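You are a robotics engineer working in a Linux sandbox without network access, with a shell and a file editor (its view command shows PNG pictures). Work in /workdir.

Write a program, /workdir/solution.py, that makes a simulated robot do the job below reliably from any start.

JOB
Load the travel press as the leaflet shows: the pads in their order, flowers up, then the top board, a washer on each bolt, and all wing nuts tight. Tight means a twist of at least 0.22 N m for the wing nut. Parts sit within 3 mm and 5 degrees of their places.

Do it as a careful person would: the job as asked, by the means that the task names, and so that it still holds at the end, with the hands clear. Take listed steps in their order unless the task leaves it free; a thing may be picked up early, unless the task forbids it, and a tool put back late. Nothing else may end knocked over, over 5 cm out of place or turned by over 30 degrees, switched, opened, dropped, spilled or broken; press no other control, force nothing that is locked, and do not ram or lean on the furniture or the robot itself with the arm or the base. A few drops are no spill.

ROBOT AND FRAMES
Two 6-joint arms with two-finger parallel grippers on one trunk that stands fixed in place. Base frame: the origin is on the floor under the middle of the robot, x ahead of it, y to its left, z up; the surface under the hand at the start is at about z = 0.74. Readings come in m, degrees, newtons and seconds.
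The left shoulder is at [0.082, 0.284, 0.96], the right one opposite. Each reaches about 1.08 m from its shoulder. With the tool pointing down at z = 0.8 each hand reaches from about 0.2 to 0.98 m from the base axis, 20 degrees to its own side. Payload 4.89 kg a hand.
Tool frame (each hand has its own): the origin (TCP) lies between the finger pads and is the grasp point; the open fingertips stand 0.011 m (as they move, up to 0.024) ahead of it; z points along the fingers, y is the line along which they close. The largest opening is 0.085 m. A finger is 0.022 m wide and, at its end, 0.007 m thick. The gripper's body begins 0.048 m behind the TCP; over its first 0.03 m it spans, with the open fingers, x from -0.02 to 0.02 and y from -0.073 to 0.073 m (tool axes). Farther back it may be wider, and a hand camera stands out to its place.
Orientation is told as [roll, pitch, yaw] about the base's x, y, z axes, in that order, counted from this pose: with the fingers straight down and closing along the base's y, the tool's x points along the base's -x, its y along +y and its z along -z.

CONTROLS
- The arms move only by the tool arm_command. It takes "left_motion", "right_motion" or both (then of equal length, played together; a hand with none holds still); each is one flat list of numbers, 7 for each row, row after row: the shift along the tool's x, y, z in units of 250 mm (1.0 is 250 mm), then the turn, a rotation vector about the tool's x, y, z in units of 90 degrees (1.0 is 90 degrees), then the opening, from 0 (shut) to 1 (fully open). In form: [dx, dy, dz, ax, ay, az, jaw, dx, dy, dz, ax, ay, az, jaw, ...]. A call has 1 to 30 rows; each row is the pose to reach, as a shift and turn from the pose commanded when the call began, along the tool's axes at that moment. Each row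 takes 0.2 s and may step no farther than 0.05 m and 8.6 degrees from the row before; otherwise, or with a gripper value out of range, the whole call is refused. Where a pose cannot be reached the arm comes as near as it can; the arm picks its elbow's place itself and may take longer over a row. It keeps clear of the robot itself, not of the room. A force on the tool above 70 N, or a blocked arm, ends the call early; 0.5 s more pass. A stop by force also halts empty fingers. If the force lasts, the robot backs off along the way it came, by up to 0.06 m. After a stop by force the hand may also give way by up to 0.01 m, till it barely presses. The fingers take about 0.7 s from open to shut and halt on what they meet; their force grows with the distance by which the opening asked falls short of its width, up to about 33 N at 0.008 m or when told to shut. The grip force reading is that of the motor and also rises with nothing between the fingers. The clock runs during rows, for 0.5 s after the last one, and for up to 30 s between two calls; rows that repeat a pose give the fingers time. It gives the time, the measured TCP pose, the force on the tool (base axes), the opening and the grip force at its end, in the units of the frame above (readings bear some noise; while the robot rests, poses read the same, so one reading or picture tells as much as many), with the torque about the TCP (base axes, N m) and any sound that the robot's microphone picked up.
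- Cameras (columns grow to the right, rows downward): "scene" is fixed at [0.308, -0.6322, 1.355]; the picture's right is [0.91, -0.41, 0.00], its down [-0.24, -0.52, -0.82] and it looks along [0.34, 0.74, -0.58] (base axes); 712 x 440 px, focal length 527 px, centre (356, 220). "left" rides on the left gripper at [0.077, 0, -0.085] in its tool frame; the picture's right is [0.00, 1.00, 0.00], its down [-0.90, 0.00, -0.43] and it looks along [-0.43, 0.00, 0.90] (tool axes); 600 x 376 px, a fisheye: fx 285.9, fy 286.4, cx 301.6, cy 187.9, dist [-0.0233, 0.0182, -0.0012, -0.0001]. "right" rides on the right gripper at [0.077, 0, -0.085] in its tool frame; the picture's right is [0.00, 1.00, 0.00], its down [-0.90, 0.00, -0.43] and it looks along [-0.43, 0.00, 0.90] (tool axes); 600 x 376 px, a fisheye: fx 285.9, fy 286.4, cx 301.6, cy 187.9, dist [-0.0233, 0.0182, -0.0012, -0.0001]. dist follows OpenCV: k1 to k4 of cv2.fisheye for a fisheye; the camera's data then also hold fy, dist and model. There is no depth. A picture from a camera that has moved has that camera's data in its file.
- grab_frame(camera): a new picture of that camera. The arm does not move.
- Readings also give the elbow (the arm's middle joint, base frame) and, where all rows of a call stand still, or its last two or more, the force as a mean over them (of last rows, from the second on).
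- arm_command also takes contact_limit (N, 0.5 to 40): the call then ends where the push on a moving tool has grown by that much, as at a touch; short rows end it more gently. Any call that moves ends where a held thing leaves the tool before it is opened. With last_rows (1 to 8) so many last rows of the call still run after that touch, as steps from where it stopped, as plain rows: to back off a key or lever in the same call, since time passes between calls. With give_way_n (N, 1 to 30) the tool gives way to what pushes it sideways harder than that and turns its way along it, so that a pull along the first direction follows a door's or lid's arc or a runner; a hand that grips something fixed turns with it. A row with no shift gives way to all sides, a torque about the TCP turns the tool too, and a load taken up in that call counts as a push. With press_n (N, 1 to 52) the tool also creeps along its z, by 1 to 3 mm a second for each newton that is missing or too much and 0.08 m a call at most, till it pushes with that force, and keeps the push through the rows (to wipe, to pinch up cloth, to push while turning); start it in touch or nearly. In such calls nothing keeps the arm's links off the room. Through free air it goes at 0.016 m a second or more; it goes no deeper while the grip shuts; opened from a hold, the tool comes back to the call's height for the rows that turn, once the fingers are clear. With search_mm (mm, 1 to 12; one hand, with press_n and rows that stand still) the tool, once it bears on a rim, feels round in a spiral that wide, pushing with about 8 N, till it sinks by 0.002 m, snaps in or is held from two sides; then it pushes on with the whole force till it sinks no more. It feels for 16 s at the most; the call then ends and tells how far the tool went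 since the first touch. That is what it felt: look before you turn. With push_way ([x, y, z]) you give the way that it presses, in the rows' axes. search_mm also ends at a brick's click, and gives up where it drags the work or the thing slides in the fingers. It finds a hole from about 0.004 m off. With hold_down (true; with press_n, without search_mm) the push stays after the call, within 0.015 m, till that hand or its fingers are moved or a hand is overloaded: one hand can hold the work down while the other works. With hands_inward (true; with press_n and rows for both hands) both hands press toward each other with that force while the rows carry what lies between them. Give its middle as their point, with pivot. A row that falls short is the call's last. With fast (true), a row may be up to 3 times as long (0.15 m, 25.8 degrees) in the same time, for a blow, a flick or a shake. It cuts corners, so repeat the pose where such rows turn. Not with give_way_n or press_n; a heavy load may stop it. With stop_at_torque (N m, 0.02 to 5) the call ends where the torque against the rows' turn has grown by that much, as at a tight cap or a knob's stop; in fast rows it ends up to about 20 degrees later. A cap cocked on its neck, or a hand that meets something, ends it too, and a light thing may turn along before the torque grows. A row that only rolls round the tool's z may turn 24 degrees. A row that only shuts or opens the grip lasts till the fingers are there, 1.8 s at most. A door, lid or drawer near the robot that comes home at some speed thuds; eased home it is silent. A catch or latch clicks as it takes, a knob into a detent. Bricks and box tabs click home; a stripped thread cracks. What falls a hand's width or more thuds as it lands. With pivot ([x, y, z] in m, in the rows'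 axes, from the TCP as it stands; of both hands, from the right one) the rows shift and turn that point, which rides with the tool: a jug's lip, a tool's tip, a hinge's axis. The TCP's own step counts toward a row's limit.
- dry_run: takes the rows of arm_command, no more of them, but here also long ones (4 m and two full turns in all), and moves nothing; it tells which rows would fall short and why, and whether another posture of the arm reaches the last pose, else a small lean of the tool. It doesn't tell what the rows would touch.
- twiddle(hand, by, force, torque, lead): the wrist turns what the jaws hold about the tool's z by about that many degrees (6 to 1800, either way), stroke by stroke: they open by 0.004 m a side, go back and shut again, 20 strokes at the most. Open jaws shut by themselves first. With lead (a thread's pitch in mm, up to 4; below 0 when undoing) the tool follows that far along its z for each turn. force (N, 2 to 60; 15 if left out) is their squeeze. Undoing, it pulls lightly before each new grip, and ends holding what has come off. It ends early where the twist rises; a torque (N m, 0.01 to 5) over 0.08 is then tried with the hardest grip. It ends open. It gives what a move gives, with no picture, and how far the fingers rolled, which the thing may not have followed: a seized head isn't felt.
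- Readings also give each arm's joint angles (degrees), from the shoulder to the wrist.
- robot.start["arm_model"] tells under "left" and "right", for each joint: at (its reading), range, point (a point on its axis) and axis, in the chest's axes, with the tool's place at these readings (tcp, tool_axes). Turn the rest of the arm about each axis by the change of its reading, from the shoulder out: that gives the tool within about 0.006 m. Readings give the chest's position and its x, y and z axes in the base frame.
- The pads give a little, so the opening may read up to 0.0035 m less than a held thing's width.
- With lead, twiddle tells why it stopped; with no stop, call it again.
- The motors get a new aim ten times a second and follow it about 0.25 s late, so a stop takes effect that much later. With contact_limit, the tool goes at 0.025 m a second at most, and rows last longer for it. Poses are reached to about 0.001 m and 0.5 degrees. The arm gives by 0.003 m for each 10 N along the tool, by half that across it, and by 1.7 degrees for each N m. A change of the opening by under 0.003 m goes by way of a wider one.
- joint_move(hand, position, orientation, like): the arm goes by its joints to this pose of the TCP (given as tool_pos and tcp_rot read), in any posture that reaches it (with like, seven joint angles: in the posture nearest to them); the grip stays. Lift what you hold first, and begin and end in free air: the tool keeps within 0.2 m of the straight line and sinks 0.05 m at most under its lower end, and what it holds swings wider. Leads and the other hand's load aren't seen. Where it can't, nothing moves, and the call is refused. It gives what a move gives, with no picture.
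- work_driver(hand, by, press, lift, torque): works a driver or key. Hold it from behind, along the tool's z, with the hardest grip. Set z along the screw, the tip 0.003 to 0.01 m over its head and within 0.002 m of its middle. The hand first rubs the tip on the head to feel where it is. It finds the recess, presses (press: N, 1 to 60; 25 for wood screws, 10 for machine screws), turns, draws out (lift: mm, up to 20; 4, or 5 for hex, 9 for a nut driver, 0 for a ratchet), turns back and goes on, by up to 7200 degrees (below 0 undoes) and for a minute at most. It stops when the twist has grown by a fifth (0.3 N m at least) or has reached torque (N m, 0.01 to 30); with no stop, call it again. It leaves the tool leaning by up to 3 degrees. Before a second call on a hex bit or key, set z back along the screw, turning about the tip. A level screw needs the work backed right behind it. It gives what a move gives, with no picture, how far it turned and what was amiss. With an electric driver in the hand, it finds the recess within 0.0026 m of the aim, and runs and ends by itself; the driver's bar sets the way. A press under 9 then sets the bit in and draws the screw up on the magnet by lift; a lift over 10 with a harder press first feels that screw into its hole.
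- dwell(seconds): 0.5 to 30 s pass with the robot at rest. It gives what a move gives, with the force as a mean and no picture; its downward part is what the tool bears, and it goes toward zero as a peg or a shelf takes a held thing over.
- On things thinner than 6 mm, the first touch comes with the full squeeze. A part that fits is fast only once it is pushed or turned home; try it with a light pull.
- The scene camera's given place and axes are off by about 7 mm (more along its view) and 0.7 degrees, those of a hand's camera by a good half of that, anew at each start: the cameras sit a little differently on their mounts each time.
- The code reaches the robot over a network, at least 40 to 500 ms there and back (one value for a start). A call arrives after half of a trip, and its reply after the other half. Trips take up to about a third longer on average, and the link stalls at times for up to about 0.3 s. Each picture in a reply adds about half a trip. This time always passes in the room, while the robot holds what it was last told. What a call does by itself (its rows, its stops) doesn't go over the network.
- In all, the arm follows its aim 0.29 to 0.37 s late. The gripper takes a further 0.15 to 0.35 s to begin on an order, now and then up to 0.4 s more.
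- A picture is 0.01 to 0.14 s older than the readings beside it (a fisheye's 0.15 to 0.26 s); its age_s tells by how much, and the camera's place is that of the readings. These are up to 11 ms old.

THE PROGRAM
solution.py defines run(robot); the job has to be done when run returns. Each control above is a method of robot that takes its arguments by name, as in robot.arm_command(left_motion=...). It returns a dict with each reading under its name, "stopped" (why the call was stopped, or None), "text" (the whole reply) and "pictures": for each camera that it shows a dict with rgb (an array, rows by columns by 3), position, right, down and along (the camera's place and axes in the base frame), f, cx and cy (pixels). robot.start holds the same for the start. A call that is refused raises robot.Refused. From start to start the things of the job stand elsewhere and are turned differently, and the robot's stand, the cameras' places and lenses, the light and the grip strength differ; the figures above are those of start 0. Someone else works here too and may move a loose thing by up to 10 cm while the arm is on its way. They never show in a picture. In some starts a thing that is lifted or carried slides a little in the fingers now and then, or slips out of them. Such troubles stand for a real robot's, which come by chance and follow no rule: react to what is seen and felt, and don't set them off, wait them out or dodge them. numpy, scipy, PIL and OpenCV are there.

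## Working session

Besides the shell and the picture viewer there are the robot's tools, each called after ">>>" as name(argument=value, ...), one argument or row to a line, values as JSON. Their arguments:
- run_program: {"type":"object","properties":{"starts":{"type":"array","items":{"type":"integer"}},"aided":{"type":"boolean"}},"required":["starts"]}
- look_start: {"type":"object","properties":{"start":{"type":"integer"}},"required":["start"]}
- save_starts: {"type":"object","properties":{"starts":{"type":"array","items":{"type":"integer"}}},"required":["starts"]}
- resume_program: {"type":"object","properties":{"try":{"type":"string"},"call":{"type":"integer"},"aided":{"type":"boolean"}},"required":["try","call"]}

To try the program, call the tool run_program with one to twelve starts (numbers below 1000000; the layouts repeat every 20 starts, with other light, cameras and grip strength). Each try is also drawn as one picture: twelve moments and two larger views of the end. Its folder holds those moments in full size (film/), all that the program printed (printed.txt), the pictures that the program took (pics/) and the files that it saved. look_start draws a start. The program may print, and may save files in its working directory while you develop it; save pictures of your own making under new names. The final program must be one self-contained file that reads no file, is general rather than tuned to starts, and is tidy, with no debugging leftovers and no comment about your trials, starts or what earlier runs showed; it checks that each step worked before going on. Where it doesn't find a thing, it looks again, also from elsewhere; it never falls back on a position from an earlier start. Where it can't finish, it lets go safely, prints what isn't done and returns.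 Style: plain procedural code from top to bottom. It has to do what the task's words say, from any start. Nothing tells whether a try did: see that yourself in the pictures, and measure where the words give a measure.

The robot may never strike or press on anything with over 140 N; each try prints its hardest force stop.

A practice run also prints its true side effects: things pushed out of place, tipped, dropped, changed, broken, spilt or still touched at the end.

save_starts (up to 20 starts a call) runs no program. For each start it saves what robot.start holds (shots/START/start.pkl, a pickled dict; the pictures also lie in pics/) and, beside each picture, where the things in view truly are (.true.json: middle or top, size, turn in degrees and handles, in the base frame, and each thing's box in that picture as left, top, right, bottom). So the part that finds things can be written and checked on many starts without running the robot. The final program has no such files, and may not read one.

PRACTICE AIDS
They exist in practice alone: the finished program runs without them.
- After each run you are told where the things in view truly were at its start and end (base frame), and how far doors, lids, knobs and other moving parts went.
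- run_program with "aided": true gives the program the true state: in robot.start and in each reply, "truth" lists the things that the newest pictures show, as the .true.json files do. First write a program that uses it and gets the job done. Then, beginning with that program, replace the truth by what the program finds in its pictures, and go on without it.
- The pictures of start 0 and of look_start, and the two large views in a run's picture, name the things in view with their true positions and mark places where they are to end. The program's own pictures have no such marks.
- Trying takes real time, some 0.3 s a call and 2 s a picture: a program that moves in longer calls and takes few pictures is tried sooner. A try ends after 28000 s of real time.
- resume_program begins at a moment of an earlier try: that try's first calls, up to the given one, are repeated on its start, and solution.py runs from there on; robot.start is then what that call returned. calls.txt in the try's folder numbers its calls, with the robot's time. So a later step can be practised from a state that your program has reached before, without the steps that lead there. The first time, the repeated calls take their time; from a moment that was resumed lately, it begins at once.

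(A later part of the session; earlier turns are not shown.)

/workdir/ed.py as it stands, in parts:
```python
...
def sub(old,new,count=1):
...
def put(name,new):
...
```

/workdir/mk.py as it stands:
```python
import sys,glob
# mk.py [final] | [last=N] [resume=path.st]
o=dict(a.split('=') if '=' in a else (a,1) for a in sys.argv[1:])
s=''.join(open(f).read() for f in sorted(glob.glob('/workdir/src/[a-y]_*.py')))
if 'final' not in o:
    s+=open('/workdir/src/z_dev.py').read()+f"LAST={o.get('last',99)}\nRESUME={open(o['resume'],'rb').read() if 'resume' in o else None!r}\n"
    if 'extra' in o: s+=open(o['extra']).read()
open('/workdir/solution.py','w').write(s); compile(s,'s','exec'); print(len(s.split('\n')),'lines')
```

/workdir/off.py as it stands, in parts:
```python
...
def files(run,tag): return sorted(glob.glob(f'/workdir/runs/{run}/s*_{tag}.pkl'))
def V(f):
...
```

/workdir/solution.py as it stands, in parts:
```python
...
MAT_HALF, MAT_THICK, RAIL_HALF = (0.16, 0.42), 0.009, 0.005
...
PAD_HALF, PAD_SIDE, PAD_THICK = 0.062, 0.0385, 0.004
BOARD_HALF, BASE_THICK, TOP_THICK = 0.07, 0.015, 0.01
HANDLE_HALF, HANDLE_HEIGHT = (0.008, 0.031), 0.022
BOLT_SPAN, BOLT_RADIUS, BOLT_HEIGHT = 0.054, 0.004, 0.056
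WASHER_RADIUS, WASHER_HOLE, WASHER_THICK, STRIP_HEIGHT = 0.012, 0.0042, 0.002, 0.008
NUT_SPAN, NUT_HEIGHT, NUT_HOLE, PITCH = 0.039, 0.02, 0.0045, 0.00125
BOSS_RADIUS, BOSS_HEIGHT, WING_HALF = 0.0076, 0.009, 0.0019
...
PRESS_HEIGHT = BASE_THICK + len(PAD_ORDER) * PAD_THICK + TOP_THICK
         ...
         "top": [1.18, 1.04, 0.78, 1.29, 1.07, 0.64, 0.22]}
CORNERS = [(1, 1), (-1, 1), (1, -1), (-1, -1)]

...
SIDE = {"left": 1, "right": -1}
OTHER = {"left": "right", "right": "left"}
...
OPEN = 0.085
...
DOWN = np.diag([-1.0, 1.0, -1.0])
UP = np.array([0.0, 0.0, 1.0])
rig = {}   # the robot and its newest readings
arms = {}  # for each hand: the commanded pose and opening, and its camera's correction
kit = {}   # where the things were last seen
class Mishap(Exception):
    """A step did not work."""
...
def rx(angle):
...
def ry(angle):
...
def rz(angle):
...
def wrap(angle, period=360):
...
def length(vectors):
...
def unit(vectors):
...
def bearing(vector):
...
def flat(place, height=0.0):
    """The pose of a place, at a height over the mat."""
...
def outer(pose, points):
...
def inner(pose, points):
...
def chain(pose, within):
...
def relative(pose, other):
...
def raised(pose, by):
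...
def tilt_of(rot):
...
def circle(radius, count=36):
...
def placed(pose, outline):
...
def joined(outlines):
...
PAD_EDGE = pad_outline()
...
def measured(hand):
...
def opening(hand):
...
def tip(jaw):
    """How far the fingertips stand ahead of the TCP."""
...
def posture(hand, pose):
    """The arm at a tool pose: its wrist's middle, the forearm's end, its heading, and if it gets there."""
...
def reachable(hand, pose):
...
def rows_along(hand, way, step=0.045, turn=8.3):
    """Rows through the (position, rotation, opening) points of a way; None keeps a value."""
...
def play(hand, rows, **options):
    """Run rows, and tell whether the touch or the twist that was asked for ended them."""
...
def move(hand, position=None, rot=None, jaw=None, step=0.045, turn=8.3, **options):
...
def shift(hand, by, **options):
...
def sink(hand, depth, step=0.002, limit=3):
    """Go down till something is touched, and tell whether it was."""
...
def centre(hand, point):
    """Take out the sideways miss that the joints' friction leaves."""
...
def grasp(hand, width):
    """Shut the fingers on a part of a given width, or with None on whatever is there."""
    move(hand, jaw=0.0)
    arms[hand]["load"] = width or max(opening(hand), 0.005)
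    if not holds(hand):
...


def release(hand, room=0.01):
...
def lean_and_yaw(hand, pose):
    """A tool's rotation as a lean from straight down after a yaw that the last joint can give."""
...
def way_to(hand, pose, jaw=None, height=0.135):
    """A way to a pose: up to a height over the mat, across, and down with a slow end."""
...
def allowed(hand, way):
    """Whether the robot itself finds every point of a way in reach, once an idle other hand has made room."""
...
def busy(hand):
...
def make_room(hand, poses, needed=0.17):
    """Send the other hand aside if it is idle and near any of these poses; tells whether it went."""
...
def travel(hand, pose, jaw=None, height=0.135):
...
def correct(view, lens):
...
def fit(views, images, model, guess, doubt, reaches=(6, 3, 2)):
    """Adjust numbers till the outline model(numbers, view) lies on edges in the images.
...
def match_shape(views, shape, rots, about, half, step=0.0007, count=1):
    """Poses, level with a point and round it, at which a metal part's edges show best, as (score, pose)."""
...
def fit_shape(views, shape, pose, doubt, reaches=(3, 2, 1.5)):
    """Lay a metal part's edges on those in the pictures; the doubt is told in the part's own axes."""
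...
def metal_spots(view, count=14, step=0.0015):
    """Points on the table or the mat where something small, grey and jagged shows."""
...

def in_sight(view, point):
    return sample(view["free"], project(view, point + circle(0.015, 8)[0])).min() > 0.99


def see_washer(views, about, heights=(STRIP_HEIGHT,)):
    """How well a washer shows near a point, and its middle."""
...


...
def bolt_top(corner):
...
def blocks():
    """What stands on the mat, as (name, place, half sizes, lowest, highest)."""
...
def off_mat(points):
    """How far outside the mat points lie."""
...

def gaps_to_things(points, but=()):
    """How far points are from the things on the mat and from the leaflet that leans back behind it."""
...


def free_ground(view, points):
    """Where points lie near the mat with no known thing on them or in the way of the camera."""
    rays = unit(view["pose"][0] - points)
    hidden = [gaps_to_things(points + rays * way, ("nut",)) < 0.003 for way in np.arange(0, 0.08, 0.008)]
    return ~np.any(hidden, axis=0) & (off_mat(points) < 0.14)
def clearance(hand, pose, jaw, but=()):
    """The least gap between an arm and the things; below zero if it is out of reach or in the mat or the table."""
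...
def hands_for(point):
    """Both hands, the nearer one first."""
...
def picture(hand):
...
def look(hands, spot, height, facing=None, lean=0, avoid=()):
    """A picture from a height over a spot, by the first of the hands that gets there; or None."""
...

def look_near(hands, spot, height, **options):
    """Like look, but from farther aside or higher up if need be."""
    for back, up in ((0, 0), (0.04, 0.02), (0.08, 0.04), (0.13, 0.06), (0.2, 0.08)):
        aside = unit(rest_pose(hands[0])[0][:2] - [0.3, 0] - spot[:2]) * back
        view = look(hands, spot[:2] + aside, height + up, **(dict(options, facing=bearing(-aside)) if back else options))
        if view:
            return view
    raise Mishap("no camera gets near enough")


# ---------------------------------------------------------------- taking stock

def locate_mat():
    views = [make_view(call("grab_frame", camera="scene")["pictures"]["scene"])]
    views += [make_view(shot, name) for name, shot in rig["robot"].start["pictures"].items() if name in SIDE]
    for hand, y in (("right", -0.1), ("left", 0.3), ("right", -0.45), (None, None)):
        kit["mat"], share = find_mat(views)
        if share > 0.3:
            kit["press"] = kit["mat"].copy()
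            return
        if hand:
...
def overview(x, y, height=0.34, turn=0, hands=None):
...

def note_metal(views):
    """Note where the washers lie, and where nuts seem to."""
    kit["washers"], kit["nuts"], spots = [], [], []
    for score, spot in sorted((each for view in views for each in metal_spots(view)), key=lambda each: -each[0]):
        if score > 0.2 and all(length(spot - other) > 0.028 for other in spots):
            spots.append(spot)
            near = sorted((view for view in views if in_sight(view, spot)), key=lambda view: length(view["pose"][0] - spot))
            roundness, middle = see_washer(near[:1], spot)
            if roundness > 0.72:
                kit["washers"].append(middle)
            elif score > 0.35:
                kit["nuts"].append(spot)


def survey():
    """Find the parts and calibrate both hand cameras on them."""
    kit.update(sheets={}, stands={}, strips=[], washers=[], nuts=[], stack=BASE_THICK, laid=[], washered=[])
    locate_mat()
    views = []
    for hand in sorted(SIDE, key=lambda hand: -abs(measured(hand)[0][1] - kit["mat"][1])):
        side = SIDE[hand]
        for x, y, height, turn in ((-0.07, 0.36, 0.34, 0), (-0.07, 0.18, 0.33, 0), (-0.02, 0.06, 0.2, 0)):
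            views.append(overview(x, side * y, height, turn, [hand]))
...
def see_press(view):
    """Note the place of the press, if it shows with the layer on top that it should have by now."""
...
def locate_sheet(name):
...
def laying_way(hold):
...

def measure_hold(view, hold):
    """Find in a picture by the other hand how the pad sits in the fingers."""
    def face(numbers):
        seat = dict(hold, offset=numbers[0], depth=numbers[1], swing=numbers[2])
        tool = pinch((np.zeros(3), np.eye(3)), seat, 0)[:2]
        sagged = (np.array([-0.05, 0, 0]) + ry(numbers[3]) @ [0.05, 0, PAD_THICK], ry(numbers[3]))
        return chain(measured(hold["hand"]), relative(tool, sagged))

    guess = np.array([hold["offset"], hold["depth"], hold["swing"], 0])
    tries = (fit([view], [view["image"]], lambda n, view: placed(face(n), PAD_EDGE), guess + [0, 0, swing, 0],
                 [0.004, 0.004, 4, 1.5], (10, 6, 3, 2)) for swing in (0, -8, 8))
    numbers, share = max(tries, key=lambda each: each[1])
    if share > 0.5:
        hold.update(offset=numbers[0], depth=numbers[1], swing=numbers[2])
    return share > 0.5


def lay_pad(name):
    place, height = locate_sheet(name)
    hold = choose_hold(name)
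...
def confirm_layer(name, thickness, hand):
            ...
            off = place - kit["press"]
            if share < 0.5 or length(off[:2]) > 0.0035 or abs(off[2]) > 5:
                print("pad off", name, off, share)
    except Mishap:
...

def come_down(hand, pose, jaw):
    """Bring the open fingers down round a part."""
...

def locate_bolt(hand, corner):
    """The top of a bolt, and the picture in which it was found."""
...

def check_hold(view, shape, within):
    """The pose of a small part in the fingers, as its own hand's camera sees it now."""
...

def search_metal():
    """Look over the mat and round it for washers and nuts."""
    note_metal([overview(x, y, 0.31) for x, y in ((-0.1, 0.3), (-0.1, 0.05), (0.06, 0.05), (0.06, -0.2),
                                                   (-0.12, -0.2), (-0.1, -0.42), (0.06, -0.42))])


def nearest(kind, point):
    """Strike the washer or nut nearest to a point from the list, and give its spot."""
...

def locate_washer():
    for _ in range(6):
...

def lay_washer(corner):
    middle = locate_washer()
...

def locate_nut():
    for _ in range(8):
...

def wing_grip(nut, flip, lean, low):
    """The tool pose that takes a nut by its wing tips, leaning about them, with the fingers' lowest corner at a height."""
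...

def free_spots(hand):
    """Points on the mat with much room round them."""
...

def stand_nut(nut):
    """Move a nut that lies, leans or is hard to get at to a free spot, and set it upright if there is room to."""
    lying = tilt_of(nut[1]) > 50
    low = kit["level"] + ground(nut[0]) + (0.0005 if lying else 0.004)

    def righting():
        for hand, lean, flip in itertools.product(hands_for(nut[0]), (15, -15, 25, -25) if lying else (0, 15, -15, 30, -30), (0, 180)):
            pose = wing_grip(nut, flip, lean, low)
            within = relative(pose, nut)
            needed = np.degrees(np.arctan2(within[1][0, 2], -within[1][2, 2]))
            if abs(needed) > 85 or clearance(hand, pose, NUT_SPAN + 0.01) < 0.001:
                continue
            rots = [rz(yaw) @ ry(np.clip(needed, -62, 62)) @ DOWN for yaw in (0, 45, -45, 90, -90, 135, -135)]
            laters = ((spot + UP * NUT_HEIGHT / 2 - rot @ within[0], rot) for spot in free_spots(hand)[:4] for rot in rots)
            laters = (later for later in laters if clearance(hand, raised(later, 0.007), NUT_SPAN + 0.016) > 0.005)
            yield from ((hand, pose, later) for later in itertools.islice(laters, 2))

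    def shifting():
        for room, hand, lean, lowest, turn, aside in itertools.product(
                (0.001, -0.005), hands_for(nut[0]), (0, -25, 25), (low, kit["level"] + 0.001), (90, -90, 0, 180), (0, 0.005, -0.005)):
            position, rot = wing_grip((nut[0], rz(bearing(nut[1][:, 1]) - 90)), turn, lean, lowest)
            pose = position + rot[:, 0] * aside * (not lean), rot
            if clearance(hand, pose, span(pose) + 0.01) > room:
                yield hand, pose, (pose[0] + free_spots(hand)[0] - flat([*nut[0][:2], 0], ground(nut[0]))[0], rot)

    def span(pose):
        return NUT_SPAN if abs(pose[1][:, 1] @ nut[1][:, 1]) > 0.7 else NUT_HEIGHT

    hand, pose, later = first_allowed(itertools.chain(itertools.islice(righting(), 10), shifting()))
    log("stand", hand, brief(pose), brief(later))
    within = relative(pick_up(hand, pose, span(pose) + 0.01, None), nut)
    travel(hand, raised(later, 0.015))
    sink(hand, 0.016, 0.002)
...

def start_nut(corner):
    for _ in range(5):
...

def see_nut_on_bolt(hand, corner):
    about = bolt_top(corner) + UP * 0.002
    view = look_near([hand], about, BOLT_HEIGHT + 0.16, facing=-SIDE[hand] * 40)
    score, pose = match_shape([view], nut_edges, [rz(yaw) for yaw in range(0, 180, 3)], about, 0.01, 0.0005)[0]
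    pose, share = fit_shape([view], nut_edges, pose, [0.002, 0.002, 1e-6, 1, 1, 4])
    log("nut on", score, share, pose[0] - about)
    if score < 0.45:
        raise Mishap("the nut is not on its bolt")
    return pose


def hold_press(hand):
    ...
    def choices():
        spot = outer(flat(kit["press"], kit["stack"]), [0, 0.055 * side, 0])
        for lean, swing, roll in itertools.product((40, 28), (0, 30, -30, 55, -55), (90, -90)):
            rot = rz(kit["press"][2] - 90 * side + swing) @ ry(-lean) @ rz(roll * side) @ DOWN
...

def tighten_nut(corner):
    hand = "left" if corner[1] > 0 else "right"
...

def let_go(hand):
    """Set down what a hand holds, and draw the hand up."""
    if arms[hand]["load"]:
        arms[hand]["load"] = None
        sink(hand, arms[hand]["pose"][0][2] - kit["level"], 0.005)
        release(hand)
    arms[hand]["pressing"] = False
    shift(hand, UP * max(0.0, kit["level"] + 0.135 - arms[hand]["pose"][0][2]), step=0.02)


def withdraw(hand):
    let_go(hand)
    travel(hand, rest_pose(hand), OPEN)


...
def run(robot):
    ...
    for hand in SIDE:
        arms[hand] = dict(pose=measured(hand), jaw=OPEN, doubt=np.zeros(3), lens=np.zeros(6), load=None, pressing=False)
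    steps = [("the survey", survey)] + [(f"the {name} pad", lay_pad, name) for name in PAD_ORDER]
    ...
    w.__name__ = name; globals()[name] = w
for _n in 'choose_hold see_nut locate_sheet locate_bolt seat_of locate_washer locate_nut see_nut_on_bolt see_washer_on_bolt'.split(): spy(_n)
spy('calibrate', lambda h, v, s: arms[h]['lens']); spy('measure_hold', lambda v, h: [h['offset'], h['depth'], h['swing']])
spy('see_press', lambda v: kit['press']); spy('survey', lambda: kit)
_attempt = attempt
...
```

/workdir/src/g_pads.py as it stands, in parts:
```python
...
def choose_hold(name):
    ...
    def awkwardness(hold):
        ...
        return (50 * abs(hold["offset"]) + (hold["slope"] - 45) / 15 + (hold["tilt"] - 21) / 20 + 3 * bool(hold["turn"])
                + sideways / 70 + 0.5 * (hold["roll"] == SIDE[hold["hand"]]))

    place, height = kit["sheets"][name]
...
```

```bash
cd /workdir && cat > e4.py <<'E'
exec(open('ed.py').read())
put('look_near','''
def look_near(hands, spot, height, **options):
    """Like look, but from farther aside and higher up if need be."""
    view = look(hands, spot, height, **options)
    for back, turn in itertools.product((0.04, 0.08, 0.13, 0.2), (0, 70, -70)):
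        facing = bearing(spot[:2] - shoulder(hands[0])[:2]) - SIDE[hands[0]] * turn
        view = view or look(hands, spot[:2] - rz(facing)[:2, 0] * back, height + 0.4 * back, **dict(options, facing=facing))
    if not view:
        raise Mishap("no camera gets near enough")
    return view


def look_round(spot):
    """Three close pictures of a small part."""
    views = [look_near(hands_for(spot), spot, 0.17 + max(floors(spot)), facing=kit["mat"][2], lean=10)]
    hand, eye = views[0]["hand"], views[0]["pose"][0]
    facing = bearing(-arms[hand]["pose"][1][:, 0])
    return views + [look_near([hand], eye + rz(facing) @ [-0.06, side, 0], 0.16 + max(floors(spot)), facing=facing, lean=10)
                    for side in (0.06, -0.06)]
''')
sub('''def gaps_to_things(''','''def floors(point, reach=0.02):
    """The heights of the surfaces on which a small part near a point may lie."""
    point = flat([*point[:2], 0])[0]
    tops = [high for name, place, half, _, high in blocks() if name.endswith(("press", "stand"))
            and (np.abs(inner(flat(place), point)[:2]) - half).max() < reach]
    return tops + [0.0] * bool(off_mat(point) < reach) + [-MAT_THICK] * bool(off_mat(point) > -reach)


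def gaps_to_things(''')
put('see_nut','''
def see_shape(views, shape, about, guesses):
    """How well a loose part shows near a point, and its pose; each guess is some rotations and a height."""
    def refined(pose):
        pose = fit_shape(views, shape, pose, [0.002] * 3 + [6] * 3)[0]
        return match_shape(views, shape, [pose[1]], pose[0], 1e-4)[0]

    found = [match_shape(views, shape, rots, flat([*about[:2], 0], height)[0], 0.018)[0] for rots, height in guesses]
    return max((refined(pose) for _, pose in sorted(found, key=lambda each: -each[0])[:3]), key=lambda each: each[0])


def see_nut(views, about):
    standing = [rz(yaw) for yaw in range(0, 180, 4)]
    leaning = [rz(yaw) @ rx(20) for yaw in range(0, 360, 8)]
    lying = [rz(yaw) @ ry(92) @ rz(roll) for yaw in range(0, 360, 10) for roll in (-17, 17)]
    toppled = [rz(yaw) @ ry(118) for yaw in range(0, 360, 8)]
    ways = [(standing, NUT_HEIGHT / 2), (leaning, 0.012), (lying, 0.0072), (toppled, 0.006)]
    return see_shape(views, nut_edges, about, [(rots, floor + height) for floor in floors(about) for rots, height in ways])
''')
put('see_washer','''
def see_washer(views, about):
    level = [([np.eye(3)], floor + WASHER_THICK / 2) for floor in floors(about) + [STRIP_HEIGHT]]
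    leaning = [([rz(yaw) @ ry(28) for yaw in range(0, 360, 30)], floor + 0.0065) for floor in floors(about)]
    return see_shape(views, washer_edges, about, level + leaning)


def rings(view, about, half, count=1):
    """Where a washer's rim shows, level with a point and round it, as (score, middle)."""
    found = match_shape([view], lambda toward: circle(WASHER_RADIUS + 0.0002, 60), [np.eye(3)], about, half, 0.0008, count)
    return [(score, pose[0]) for score, pose in found]
''')
put('in_sight','')
put('note_metal','''
def note_metal(views):
    """Note where loose washers and nuts seem to lie, the clearest first."""
    def clearest(found, least, taken):
        spots = []
        for score, spot in sorted(found, key=lambda each: -each[0]):
            if score > least and off_mat(spot) < 0.14 and all(length((spot - other)[:2]) > 0.022 for other in spots + taken):
                spots.append(spot)
        return spots

    def rims(view, height):
        under = flat([*view["pose"][0][:2], 0], height)[0]
        return rings(view, under, 0.7 * (view["pose"][0][2] - under[2]), 10)

    kit.update(washers=[], nuts=[])
    low = [(score, spot) for view in views for height in (STRIP_HEIGHT + 0.001, -0.002) for score, spot in rims(view, height)
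           if free_ground(view, spot)]
    high = [(score, spot) for view in views if "top" in kit["laid"] for score, spot in rims(view, PRESS_HEIGHT)
            if kit["stack"] in floors(spot, 0)]
    washers = clearest(low + high, 0.55, [bolt_top(corner) for corner in kit["washered"]])
    kit.update(washers=washers, nuts=clearest([each for view in views for each in metal_spots(view)], 0.33, washers))
''')
sub('gaps_to_things(points + rays * way, ("nut",)) < 0.003','gaps_to_things(points + rays * way, ("strip",)) < 0.003')
sub('''stack=BASE_THICK, laid=[], washered=[])''','''stack=BASE_THICK, laid=[], washered=[], tried=[])''')

put('measure_hold','''
def measure_hold(view, hold):
    """Find in a picture by the other hand how the pad sits in the fingers."""
    def face(numbers):
        seat = dict(hold, offset=numbers[0], depth=numbers[1], swing=numbers[2])
        tool = pinch((np.zeros(3), np.eye(3)), seat, 0)[:2]
        sagged = (np.array([-0.05, 0, 0]) + ry(numbers[3]) @ [0.05, 0, PAD_THICK], ry(numbers[3]))
        return chain(measured(hold["hand"]), relative(tool, sagged))

    guess, best = np.array([hold["offset"], hold["depth"], hold["swing"], 0]), (None, 0)
    for deeper, swing in itertools.product((0, -0.007, 0.007), (0, -8, 8, -16, 16)):
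        if best[1] < 0.85:
            best = max(best, fit([view], [view["image"]], lambda n, view: placed(face(n), PAD_EDGE), guess + [0, deeper, swing, 0],
                                 [0.004, 0.004, 4, 1.5], (10, 6, 3, 2)), key=lambda each: each[1])
    log("hold share", best[1])
    if best[1] > 0.6:
        hold.update(zip(("offset", "depth", "swing"), best[0]))
    return best[1] > 0.6
''')
sub('''                + sideways / 70 + 0.5 * (hold["roll"] == SIDE[hold["hand"]]))''','''                + sideways / 70 + 0.5 * (hold["roll"] == SIDE[hold["hand"]])
                + 9 * (kit["tried"].count((name, hold["hand"], hold["side"], hold["turn"])) > 2))''')
put('lay_pad','''
def take_pad(name):
    """Pinch a pad's edge and lift it off its stand. Gives the hold."""
    place, height = locate_sheet(name)
    hold = choose_hold(name)
    kit["tried"].append((name, hold["hand"], hold["side"], hold["turn"]))
    hand, way = hold["hand"], picking_way(place, height, hold)
    make_room(hand, way)
    travel(hand, raised(way[0], 0.025), way[0][2])
    if sink(hand, 0.025, 0.005, 4):
        raise Mishap("the fingers met something beside it")
    move(hand, *way[1], step=0.006)
    play(hand, rows_along(hand, way[2:]))
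    try:
        grasp(hand, PAD_THICK)
    except Mishap:
        play(hand, rows_along(hand, way[::-1], 0.006))
        raise
    arms[hand]["way back"] = way[::-1]
    shift(hand, UP * 0.03, step=0.012)
    return hold


def lay_pad(name):
    hold = take_pad(name)
    hand, watcher = hold["hand"], OTHER[hold["hand"]]
    over = laying_way(hold)[0]
    waits = ((over[0] - rz(turn) @ unit(over[1][:, 2] * [1, 1, 0]) * 0.13, over[1]) for turn in (0, 45, -45, 90, -90))
    travel(hand, next((pose for pose in waits if reachable(hand, pose) and allowed(hand, way_to(hand, pose))), over[:2]), height=0.14)
    locate_press([watcher], [row[:2] for row in laying_way(hold)[::5]])
    for _ in range(4):
        move(hand, *laying_way(hold)[0], step=0.02)
        if measure_hold(picture(watcher), hold) and gap_between(laying_way(hold)[0], arms[hand]["pose"]) < 0.008:
            break
    else:
        raise Mishap("it does not show well in the fingers")
    way = laying_way(hold)
    move(hand, *way[0], step=0.003)
    if move(hand, *way[1], step=0.005, contact_limit=3) and measured(hand)[0][2] > way[1][0][2] + 0.006:
        raise Mishap("it met a bolt")
    move(hand, *way[2], step=0.002)
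    arms[hand]["load"] = None
    play(hand, rows_along(hand, way[3:-1]))
    move(hand, *way[-1], step=0.004)
    shift(hand, 3 * (way[-1][0] - way[-2][0]) + UP * 0.08)
    confirm_layer(name, PAD_THICK, watcher)
''')
sub('''            if share < 0.5 or length(off[:2]) > 0.0035 or abs(off[2]) > 5:
                print("pad off", name, off, share)''','''            log("pad off", name, off, share)''')
sub('''    move(hand, jaw=0.0)
    arms[hand]["load"] = width or max(opening(hand), 0.005)''','''    move(hand, jaw=0.0)
    arms[hand].update({"load": width or max(opening(hand), 0.005), "way back": []})''')

put('come_down','''
def come_down(hand, pose, jaw, to_floor=False):
    """Bring the open fingers down round a part, to a pose or on from there till they touch."""
    travel(hand, raised(pose, 0.024), jaw, 0.12)
    centre(hand, pose[0])
    touched = sink(hand, 0.024 - 0.004 * to_floor, 0.004, 4)
    if to_floor and not touched:
        centre(hand, pose[0])
        touched = sink(hand, 0.008, 0.0012)
    if touched and measured(hand)[0][2] > pose[0][2] + 0.003:
        raise Mishap("the fingers met something on the way down")
    if not to_floor:
        centre(hand, pose[0], (1, 1, not touched))
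''')
put('pick_up','''
def pick_up(hand, pose, jaw, width, to_floor=False):
    """Take a part at a tool pose and lift it clear. Gives the pose at which the fingers shut."""
    come_down(hand, pose, jaw, to_floor)
    grasp(hand, width)
    shut = measured(hand)
    arms[hand]["way back"] = [shut, (None, None, jaw)]
    shift(hand, UP * 0.03, step=0.01)
    return shut
''')
put('seat','''
def hover(hand, pose):
    """Bring a part to a pose just over the bolts."""
    travel(hand, raised(pose, 0.016), height=0.115)
    centre(hand, pose[0])
    if sink(hand, 0.016, 0.004):
        raise Mishap("it met something over the press")


def seat(hand, aim, depth, enough, spacing):
    """Lower the held part over a bolt, feeling round for it; at the aim the part would just touch the bolt."""
    centre(hand, aim)
    trim = (arms[hand]["pose"][0] - aim) * [1, 1, 0]
    for number in range(12):
        goal = aim + rz(137.5 * number)[:, 0] * spacing * np.sqrt(max(0, number - 1))
        if number:
            hop(hand, goal + trim)
        sink(hand, arms[hand]["pose"][0][2] - aim[2] + depth, 0.0012)
        if measured(hand)[0][2] < aim[2] - enough:
            arms[hand]["way back"] = []
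            return
        trim += 0.4 * (goal - measured(hand)[0]) * [1, 1, 0]
    raise Mishap("it does not go over the bolt")


def hop(hand, point):
    """Rise a little and move over a point."""
    above = [0, 0, max(point[2], measured(hand)[0][2]) + 0.0025]
    play(hand, rows_along(hand, [(spot * [1, 1, 0] + above, None, None) for spot in (arms[hand]["pose"][0], point)], 0.003))
''')
put('lay_top','''
def measure_top(hand, within):
    """The pose of the top board in the fingers, told by its holes in the hand's own camera."""
    view, tool = picture(hand), measured(hand)
    holes = joined([placed((np.array([*corner, 0]) * BOLT_SPAN, np.eye(3)), circle(0.005, 24)) for corner in CORNERS])
    best = None, 0
    for aside, tilt in itertools.product((0, 0.005, -0.005), (0, 6, -6, 12, -12)):
        if best[1] < 0.8:
            guess = chain(tool, (within[0] + [aside, 0, 0], ry(tilt) @ within[1]))
            best = max(best, fit_shape([view], lambda toward: holes, guess, [0.001, 0.003, 0.003, 4, 0.3, 0.5], (10, 5, 3, 2)),
                       key=lambda each: each[1])
    log("top in hand", brief(relative(chain(tool, within), best[0])), best[1])
    if best[1] < 0.55:
        raise Mishap("its holes do not show")
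    return relative(tool, best[0])


def lay_top():
    place, height = locate_sheet("top")
    reach = 0.003 + tip(0)

    def choices():
        for turn, hand, side in itertools.product((0, 180, 90, -90), hands_for(place), (90, -90)):
            pose = upright(flat(place, height + reach)[0], place[2] - SIDE[hand] * side)
            later = upright(flat(kit["press"], PRESS_HEIGHT + reach)[0], kit["press"][2] + turn - SIDE[hand] * side)
            if clearance(hand, pose, 0.04, ("top", "handle")) > 0 and reachable(hand, later):
                yield hand, pose, later

    def aim():
        return chain(flat(kit["press"] + [0, 0, turn], BOLT_HEIGHT + TOP_THICK), inverse(within))

    hand, pose, later = first_allowed(choices())
    within = relative(pick_up(hand, pose, 0.04, 2 * HANDLE_HALF[0]), flat(place, height))
    turn = round(wrap(bearing(chain(later, within)[1][:, 0]) - kit["press"][2]) / 90) * 90
    shift(hand, UP * 0.05, step=0.02)
    locate_press([OTHER[hand]])
    travel(hand, raised(aim(), 0.021), height=0.115)
    within = measure_top(hand, within)
    move(hand, *raised(aim(), 0.021), step=0.004, turn=3)
    sink(hand, 0.016, 0.004)
    seat(hand, aim()[0], 0.008, 0.005, 0.0006)
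    sink(hand, 0.022, 0.003, 6)
    if measured(hand)[0][2] > aim()[0][2] - (BOLT_HEIGHT - kit["stack"]) + 0.004:
        play(hand, [(*arms[hand]["pose"], 0.0)] * 10, press_n=8)
    release(hand, 0.02)
    shift(hand, UP * 0.04)
    confirm_layer("top", TOP_THICK, hand)
''')
put('locate_bolt','''
def locate_bolts(hand):
    return locate_press([hand, OTHER[hand]], height=0.22, facing=kit["press"][2])
''')
put('check_hold','''
def feel_bolt(hand, corner, yaw, shape, within, thickness):
    """The TCP's position at which a held washer or nut is right over a bolt and just touches it.

    The part may have slid in the fingers. A touch of its rim on the bolt tells its height, and the camera the rest.
    """
    rot = upright(within, yaw)[1]
    aim = bolt_top(corner) + UP * thickness / 2 - rot @ within
    hover(hand, (aim + rot[:, 1] * 0.0065 + UP * 0.005, rot))
    if not sink(hand, 0.012, 0.0012):
        raise Mishap("the bolt is not where it was seen")
    view, tool = picture(hand), measured(hand)
    expected = outer(tool, within + [0, 0, tool[0][2] - aim[2]])
    score, pose = match_shape([view], shape, [tool[1] @ ry(tilt) @ DOWN for tilt in (0, 6, -6)], expected, 0.006, 0.0003)[0]
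    slid = inner((expected, tool[1]), pose[0])
    log("in hand", round(score, 2), slid, round(tool[0][2] - aim[2], 4), round(tilt_of(pose[1])), within)
    aim = np.array([*aim[:2], tool[0][2]]) - rot[:, 0] * slid[0] * (abs(slid[0]) > 0.0008 and abs(slid[1]) < 0.001)
    hop(hand, aim)
    return aim
''')
put('search_metal','''
def search_metal():
    """Look at the press, over the mat and round it for washers and nuts."""
    views = [locate_bolts("left")]
    note_metal(views + [overview(x, y, 0.31) for x, y in ((0.06, 0.28), (-0.1, 0.3), (-0.1, 0.05), (0.08, 0.05), (0.08, -0.2),
                                                         (-0.12, -0.2), (-0.1, -0.42), (0.08, -0.42))])
''')
put('nearest','''
def locate_part(kind, see, least):
    """Find the next loose washer or nut, strike it from the list, and give its pose."""
    for search in (False, True):
        if search:
            search_metal()
        others = [spot for other in ("washers", "nuts") if other != kind and search for spot in kit[other]]
        for about in kit[kind] + others:
            score, pose = see(look_round(about), about)
            for each in ("washers", "nuts") if score > least else (kind,):
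                kit[each] = [spot for spot in kit[each] if spot is not about]
            if score > least:
                return pose
    raise Mishap(f"no more {kind} are in sight")
''')
put('locate_washer','')
put('free_spots','')
put('wing_grip','')
put('lay_washer','''
def grip_at(point, yaw, lean, low, width):
    """The tool pose whose fingers shut round a point, with their lowest corner at a height."""
    rot = rz(yaw) @ ry(lean) @ DOWN
    sine, cosine = abs(np.sin(np.radians(lean))), np.cos(np.radians(lean))
    inset = np.clip((point[2] - low) / (sine + cosine), 0.004, 0.011)
    along = (point[2] - low - inset * sine) / cosine
    return point - rot @ [(inset - 0.011) * np.sign(lean), 0, tip(width) - along], rot


def floor_under(pose):
    """The z of the surface on which a small part lies."""
    return kit["level"] + max([floor for floor in floors(pose[0], 0.003) if kit["level"] + floor < pose[0][2] + 0.002], default=-MAT_THICK)


def free_spots(hand):
    """Points on the mat with much room round them."""
    spots = [outer(flat(kit["mat"]), [x, SIDE[hand] * y, 0]) for y in np.arange(0.12, 0.38, 0.02)
             for x in np.arange(-0.12, 0.1, 0.02)]
    return sorted(spots, key=lambda spot: 0.05 * length(spot[:2]) - min(0.06, gaps_to_things(spot + UP * 0.004)))


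def put_aside(kind, part, choices, jaw, to_floor):
    """Take a part in the first allowed way and set it down at that way's later pose."""
    hand, pose, later = first_allowed(choices)
    log("aside", hand, brief(pose), brief(later))
    within = relative(pick_up(hand, pose, jaw(pose), None, to_floor), part)
    travel(hand, raised(later, 0.02))
    sink(hand, 0.022, 0.002)
    kit[kind].insert(0, outer(measured(hand), within[0]))
    release(hand, 0.016)
    shift(hand, UP * 0.04, step=0.01)


def lay_washer(corner):
    jaw = 2 * WASHER_RADIUS + 0.012

    def choices():
        yaws = np.add(bearing(washer[1][:, 2]), (0, 180)) if leaning else np.add(kit["mat"][2], (0, 180, 15, -15, 30, -30, 60, -60, 90))
        for room, hand, yaw, aside in itertools.product((0.001, -0.004), hands_for(washer[0]), yaws, (0, 0.007, -0.007)):
            position, rot = grip_at(washer[0], yaw, 0, floor + 0.0005 if fallen else washer[0][2] - 0.004, 2 * WASHER_RADIUS)
            pose = position + rot[:, 0] * aside * fallen, rot
            if clearance(hand, pose, jaw, ("press",) if fallen else ("strip",)) > room:
                if leaning:
                    yield hand, pose, (pose[0] + free_spots(hand)[0] - [*washer[0][:2], floor], rot)
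                else:
                    yield hand, pose, upright(bolt_top(corner) + UP * 0.02, kit["press"][2])

    for _ in range(3):
        washer = locate_part("washers", see_washer, 0.5)
        floor, leaning = floor_under(washer), tilt_of(washer[1]) > 12
        fallen = leaning or washer[0][2] < floor + 0.005
        if not leaning:
            break
        put_aside("washers", washer, choices(), lambda pose: jaw, True)
    else:
        raise Mishap("the washer does not lie flat")
    hand, pose, _ = first_allowed(choices())
    within = inner(pick_up(hand, pose, jaw, 2 * WASHER_RADIUS, fallen), washer[0]) * [1, 0, 1]
    seat(hand, feel_bolt(hand, corner, kit["press"][2], washer_edges, within, WASHER_THICK), 0.008, 0.004, 0.0005)
    release(hand)
    view = locate_bolts(hand)
    score = rings(view, bolt_top(corner) + UP * (PRESS_HEIGHT + 0.001 - BOLT_HEIGHT), 0.002)[0][0]
    log("washer on", score)
    if score < 0.42:
        raise Mishap("the washer is not on its bolt")
    kit["washered"].append(corner)
    see_press(view)
''')
put('locate_nut','')
put('stand_nut','''
def stand_nut(nut):
    """Move a nut that lies, leans or is hard to get at to a free spot, and set it upright if there is room to."""
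    lying, floor, wings = tilt_of(nut[1]) > 50, floor_under(nut), bearing(nut[1][:, 1])
    low = floor + (0.0005 if lying else 0.003)
    tips = outer(nut, [0, 0, 0.005]) - UP * abs(nut[1][2, 1]) * NUT_SPAN / 2

    def righting():
        for hand, lean, flip in itertools.product(hands_for(nut[0]), (0, 15, -15, 25, -25, 40, -40), (90, -90)):
            pose = grip_at(tips, wings + flip, lean, low, NUT_SPAN)
            within = relative(pose, nut)
            needed = np.degrees(np.arctan2(within[1][0, 2], -within[1][2, 2]))
            if abs(needed) > 84 or clearance(hand, pose, NUT_SPAN + 0.01, ("press",) * (floor > kit["level"] + 0.03)) < 0.001:
                continue
            rots = [rz(yaw) @ ry(np.clip(needed, -65, 65)) @ DOWN for yaw in (0, 45, -45, 90, -90, 135, -135)]
            laters = ((spot + UP * NUT_HEIGHT / 2 - rot @ within[0], rot) for spot in free_spots(hand)[:4] for rot in rots)
            laters = (later for later in laters if clearance(hand, raised(later, 0.007), NUT_SPAN + 0.016) > 0.005)
            yield from ((hand, pose, later) for later in itertools.islice(laters, 2))

    def shifting():
        for room, hand, lean, lowest, turn, aside in itertools.product(
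                (0.001, -0.005), hands_for(nut[0]), (0, -25, 25), (low, max(low, kit["level"] + 0.001)), (0, 180, 90, -90), (0, 0.005, -0.005)):
            position, rot = grip_at(tips if turn % 180 else nut[0], wings + turn, lean, lowest, NUT_HEIGHT)
            pose = position + rot[:, 0] * aside * (not lean), rot
            if clearance(hand, pose, jaw(pose)) > room:
                yield hand, pose, (pose[0] + free_spots(hand)[0] - [*nut[0][:2], floor], rot)

    def jaw(pose):
        return 0.01 + (NUT_SPAN if abs(pose[1][:, 1] @ nut[1][:, 1]) > 0.7 else NUT_HEIGHT)

    put_aside("nuts", nut, itertools.chain(itertools.islice(righting(), 10), shifting()), jaw, lying)
''')
put('start_nut','''
def take_nut():
    """Lift the next nut by its wing tips, after standing it up if need be. Gives the hand and the nut's place in it."""
    for _ in range(5):
        nut = locate_part("nuts", see_nut, 0.34)
        floor = floor_under(nut)
        grips = [grip_at(nut[0], bearing(nut[1][:, 1]) + flip, 0, floor + low, NUT_SPAN) for low in (0.006, 0.0105) for flip in (90, -90)]
        for hand in hands_for(nut[0]) * (tilt_of(nut[1]) < 8):
            for pose in sorted(grips, key=lambda pose: pose[0][2] + 1e-5 * strain(hand, pose)):
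                if clearance(hand, pose, NUT_SPAN + 0.01) > 0 and allowed(hand, way_to(hand, pose)):
                    shut = pick_up(hand, pose, NUT_SPAN + 0.01, NUT_SPAN)
                    return hand, inner(shut, [*nut[0][:2], floor + NUT_HEIGHT / 2]) * [1, 0, 1]
        stand_nut(nut)
    raise Mishap("the nut does not stand up")


def start_nut(corner):
    hand, within = take_nut()
    yaw = posture(hand, upright(bolt_top(corner), 0))[2] + 140
    seat(hand, feel_bolt(hand, corner, yaw, nut_edges, within, NUT_HEIGHT), 0.004, 0.0011, 0.0008)
    for _ in range(2):
        lower = (*raised(arms[hand]["pose"], -PITCH / 2), 0.0)
        play(hand, [lower] + rolling(lower, 130, 15))
    for _ in range(8):
        take_anew(hand, NUT_SPAN)
        lower = (*raised(arms[hand]["pose"], -PITCH / 2), 0.0)
        play(hand, [lower] + rolling(lower, 179.9))
    release(hand)
    shift(hand, UP * 0.025, step=0.012)
    see_nut_on_bolt(hand, corner)
    locate_bolts(hand)
''')
put('see_nut_on_bolt','''
def see_nut_on_bolt(hand, corner):
    about = bolt_top(corner) + UP * 0.002
    for facing in (40, 0, 80):
        view = look_near([hand], about, BOLT_HEIGHT + 0.16, facing=-SIDE[hand] * facing)
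        score, pose = match_shape([view], nut_edges, [rz(yaw) for yaw in range(0, 180, 3)], about, 0.02, 0.0005)[0]
        log("nut on", score, pose[0] - about)
        if score > 0.36:
            return fit_shape([view], nut_edges, pose, [0.002, 0.002, 1e-6, 1, 1, 4])[0]
    raise Mishap("the nut is not on its bolt")
''')
sub('itertools.product((40, 28), (0, 30, -30, 55, -55), (90, -90))','((lean, swing, roll) for swing in (0, 15, -15, 30, -30, 45, -45) for lean in (44, 52, 60) for roll in (90, -90))')
put('tighten_nut','''
def feels_tight(hand):
    """Turn a nut on in small steps while it resists, and tell whether it bore the twist that counts as tight."""
    for _ in range(25):
        turn_nut(hand, 1.8, 2)
        twist = rig[hand + "_ft_torque"][2]
        if not 0.1 < twist < TIGHT:
            return twist >= TIGHT
    raise Mishap("the press turns with the nut")


def tighten_nut(corner):
    hand = "left" if corner[1] > 0 else "right"
    if not busy(OTHER[hand]):
        let_go(hand)
        locate_press([hand, OTHER[hand]])
        hold_press(OTHER[hand])
    nut = see_nut_on_bolt(hand, corner)
    spot = flat([*nut[0][:2], 0], PRESS_HEIGHT + 0.004 + tip(0))[0]
    heading = posture(hand, upright(spot, 0))[2]
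    come_down(hand, upright(spot, heading + 60 + wrap(bearing(nut[1][:, 1]) - heading - 60, 180)), 0.032)
    grasp(hand, 2 * BOSS_RADIUS)
    for _ in range(40):
        stroke = lean_and_yaw(hand, arms[hand]["pose"])[3] - heading + 70
        if stroke < 5:
            take_anew(hand, 2 * BOSS_RADIUS)
        elif turn_nut(hand, stroke, 12, stop_at_torque=0.18) and feels_tight(hand):
            release(hand, 0.02)
            shift(hand, UP * 0.03, step=0.015)
            return
    raise Mishap("it does not get tight")
''')
sub('CORNERS = [','TIGHT = 0.36  # N m at the wrist: the 0.22 asked for, and a margin for the noise of its reading\nCORNERS = [')
put('let_go','''
def let_go(hand):
    """Put back what a hand holds, or else set it down, and draw the hand up."""
    way, arms[hand]["way back"], arms[hand]["pressing"] = arms[hand]["way back"], [], False
    if arms[hand]["load"] and way:
        travel(hand, raised(way[0], 0.02))
        sink(hand, 0.02, 0.003)
        arms[hand]["load"] = None
        play(hand, rows_along(hand, way[1:], 0.006))
    elif arms[hand]["load"]:
        sink(hand, arms[hand]["pose"][0][2] - kit["level"], 0.005)
        release(hand)
    shift(hand, UP * max(0.0, kit["level"] + 0.135 - arms[hand]["pose"][0][2]), step=0.02)
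''')
put('attempt','''
def attempt(step, *arguments, tries=6):
    """Do a step, and after a mishap do it anew. Gives the last mishap if it never worked."""
    for _ in range(tries):
        try:
            step(*arguments)
            return None
        except Mishap as mishap:
            reason = str(mishap)
            print(step.__name__, *arguments, "-", reason)
        for hand in [*SIDE, *SIDE]:
            try:
                let_go(hand)
            except Mishap as mishap:
                print("letting go -", mishap)
        if step in (lay_washer, start_nut):
            kit.update(washers=[], nuts=[])
    return reason
''')
sub('''        arms[hand] = dict(pose=measured(hand), jaw=OPEN, doubt=np.zeros(3), lens=np.zeros(6), load=None, pressing=False)''',
'''        arms[hand] = {"pose": measured(hand), "jaw": OPEN, "doubt": np.zeros(3), "lens": np.zeros(6),
                      "load": None, "way back": [], "pressing": False}''')
sub("'choose_hold see_nut locate_sheet locate_bolt seat_of locate_washer locate_nut see_nut_on_bolt see_washer_on_bolt'","'choose_hold see_nut see_washer locate_sheet feel_bolt'")
sub("spy('survey', lambda: kit)","spy('note_metal', lambda v: [kit['washers'], kit['nuts']])")
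E
python e4.py && python mk.py && python -m pyflakes solution.py 2>&1 | head; cat > t4.py <<'E'
exec(open('off.py').read())
for s in (1,4,5,9,12,13,15,17,18,19):
    run=f'015_start{s}'
    st=pickle.load(open(f'runs/{run}/step02.st','rb'))
    vs=[]
    for f in files(run,'survey')[:10]:
        v=V(f); correct(v,st['arms'][v['hand']]['lens']); vs.append(v)
    kit.update(st['kit']); T={tuple(t['centre']):t['name'][:2] for v in vs for t in v['truth'] if t['name'] in('washer','wing nut')}
    t=time.time(); note_metal([v for v in vs if v['pose'][0][2]>1.049])
    nm=lambda s:([n for c,n in T.items() if length(s[:2]-c[:2])<.018]+['--'])[0]
    print(s,[nm(x) for x in kit['washers']],[nm(x) for x in kit['nuts']],round(time.time()-t))
for s in (9,12,18):
    fs=files(f'015_start{s}','locate_nut')
    for i in range(0,len(fs),3):
        vs=[V(f) for f in fs[i:i+3]]; about=vs[0]['pose'][0]; t=time.time()
        sc,p=see_nut(vs,about); T=[t for v in vs for t in v['truth'] if t['name']=='wing nut' and length(p[0]-t['centre'])<.03]
        print(s,i,round(sc,2),round(tilt_of(p[1])),round(wrap(bearing(p[1][:,1]),180)),((p[0]-T[0]['centre'])*1000,T[0]['tilt'],wrap(T[0]['yaw'],180)) if T else None,round(time.time()-t))
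E
python t4.py | tr -d "'"
```

```text
1691 lines
python3.13: No module named pyflakes
1 [wa, wa, wa, wa] [wi, wi, wi, wi, --] 2
4 [wa, wa, wa, wa] [wi, wi, wi, --, --, --, --, --, --] 2
5 [wa, wa, wa, wa, wi] [wi, wi, wi, --] 2
9 [wa, wa, wa, wa] [wi, wi, wi, wi] 2
12 [wa, wa, wa, wa] [wi, wi, wi, wi, --, --, --, --] 2
13 [wa, wa, wa, wa] [wi, wi, wi, wi, --, --, --] 3
15 [wa, wa, wa, wa] [wi, wi, wi, --] 2
17 [wa, wa, wa, wa] [wi, wi, wi, wi] 3
18 [wa, wa, wa, wa] [wi, wi, wi, wi] 2
19 [wa, wa, wa, wa] [wi, wi, wi, wi, --, --] 2
9 0 0.6 0 -72 (array([-0.27,  0.22, -0.28]), 0, -72.0) 4
9 3 0.64 0 -50 (array([ 0.13,  0.03, -0.15]), 0, -49.0) 4
9 6 0.5 90 -39 (array([ 0.03, -0.15,  0.49]), 90, -39.0) 8
9 9 0.18 121 12 (array([-17.15,   7.28,  -0.73]), 118, -16.0) 4
9 12 0.54 2 3 (array([ 0.08, -0.08, -0.25]), 0, 3.0) 7
9 15 0.61 117 -16 (array([0.07, 0.09, 0.82]), 118, -16.0) 4
9 18 0.57 0 37 (array([-0.18, -0.21,  0.12]), 0, 36.0) 4
12 0 0.5 0 71 (array([ 0.13,  0.02, -0.22]), 0, 71.0) 7
12 3 0.47 3 -22 (array([ 0.09, -0.2 , -0.33]), 0, -22.0) 7
12 6 0.23 109 -88 None 4
12 9 0.21 109 -85 None 4
12 12 0.21 92 -8 None 4
12 15 0.65 1 70 (array([ 0.  , -0.02,  0.49]), 0, 70.0) 4
12 18 0.23 114 87 None 4
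12 21 0.55 91 -2 (array([-0.  ,  0.11,  0.21]), 90, -3.0) 6
12 24 0.2 91 -3 None 4
12 27 0.28 95 87 None 4
12 30 0.42 85 -69 (array([-0.43, -0.7 ,  1.2 ]), 86, -68.0) 7
12 33 0.54 114 -50 (array([0.13, 0.21, 0.13]), 118, -50.0) 4
12 36 0.56 114 -50 (array([ 0.15,  0.28, -0.13]), 118, -50.0) 3
12 39 0.56 115 -50 (array([-0.21, -0.07,  0.15]), 118, -50.0) 3
12 42 0.58 1 56 (array([-0.26, -0.51,  0.24]), 0, 56.0) 3
18 0 0.57 0 -44 (array([-0.04,  0.36, -0.11]), 0, -44.0) 4
18 3 0.58 0 -8 (array([-0.12,  0.68, -0.18]), 0, -8.0) 7
18 6 0.21 109 -89 None 3
18 9 0.56 1 -44 (array([ 0.05,  0.35, -0.05]), 0, -44.0) 4
18 12 0.31 96 -27 None 4
18 15 0.51 2 76 (array([-0.01,  0.59,  0.26]), 0, 76.0) 3
18 18 0.61 4 -90 (array([-0.23,  0.36,  0.62]), 0, -90.0) 3
18 21 0.52 21 -81 (array([0.19, 0.11, 0.26]), 20, -81.0) 6
18 24 0.32 91 -24 None 4
18 27 0.56 22 -79 (array([ 0.4 ,  0.35, -0.04]), 21, -79.0) 7
18 30 0.62 1 -79 (array([0.68, 0.15, 0.47]), 0, -78.0) 4
```

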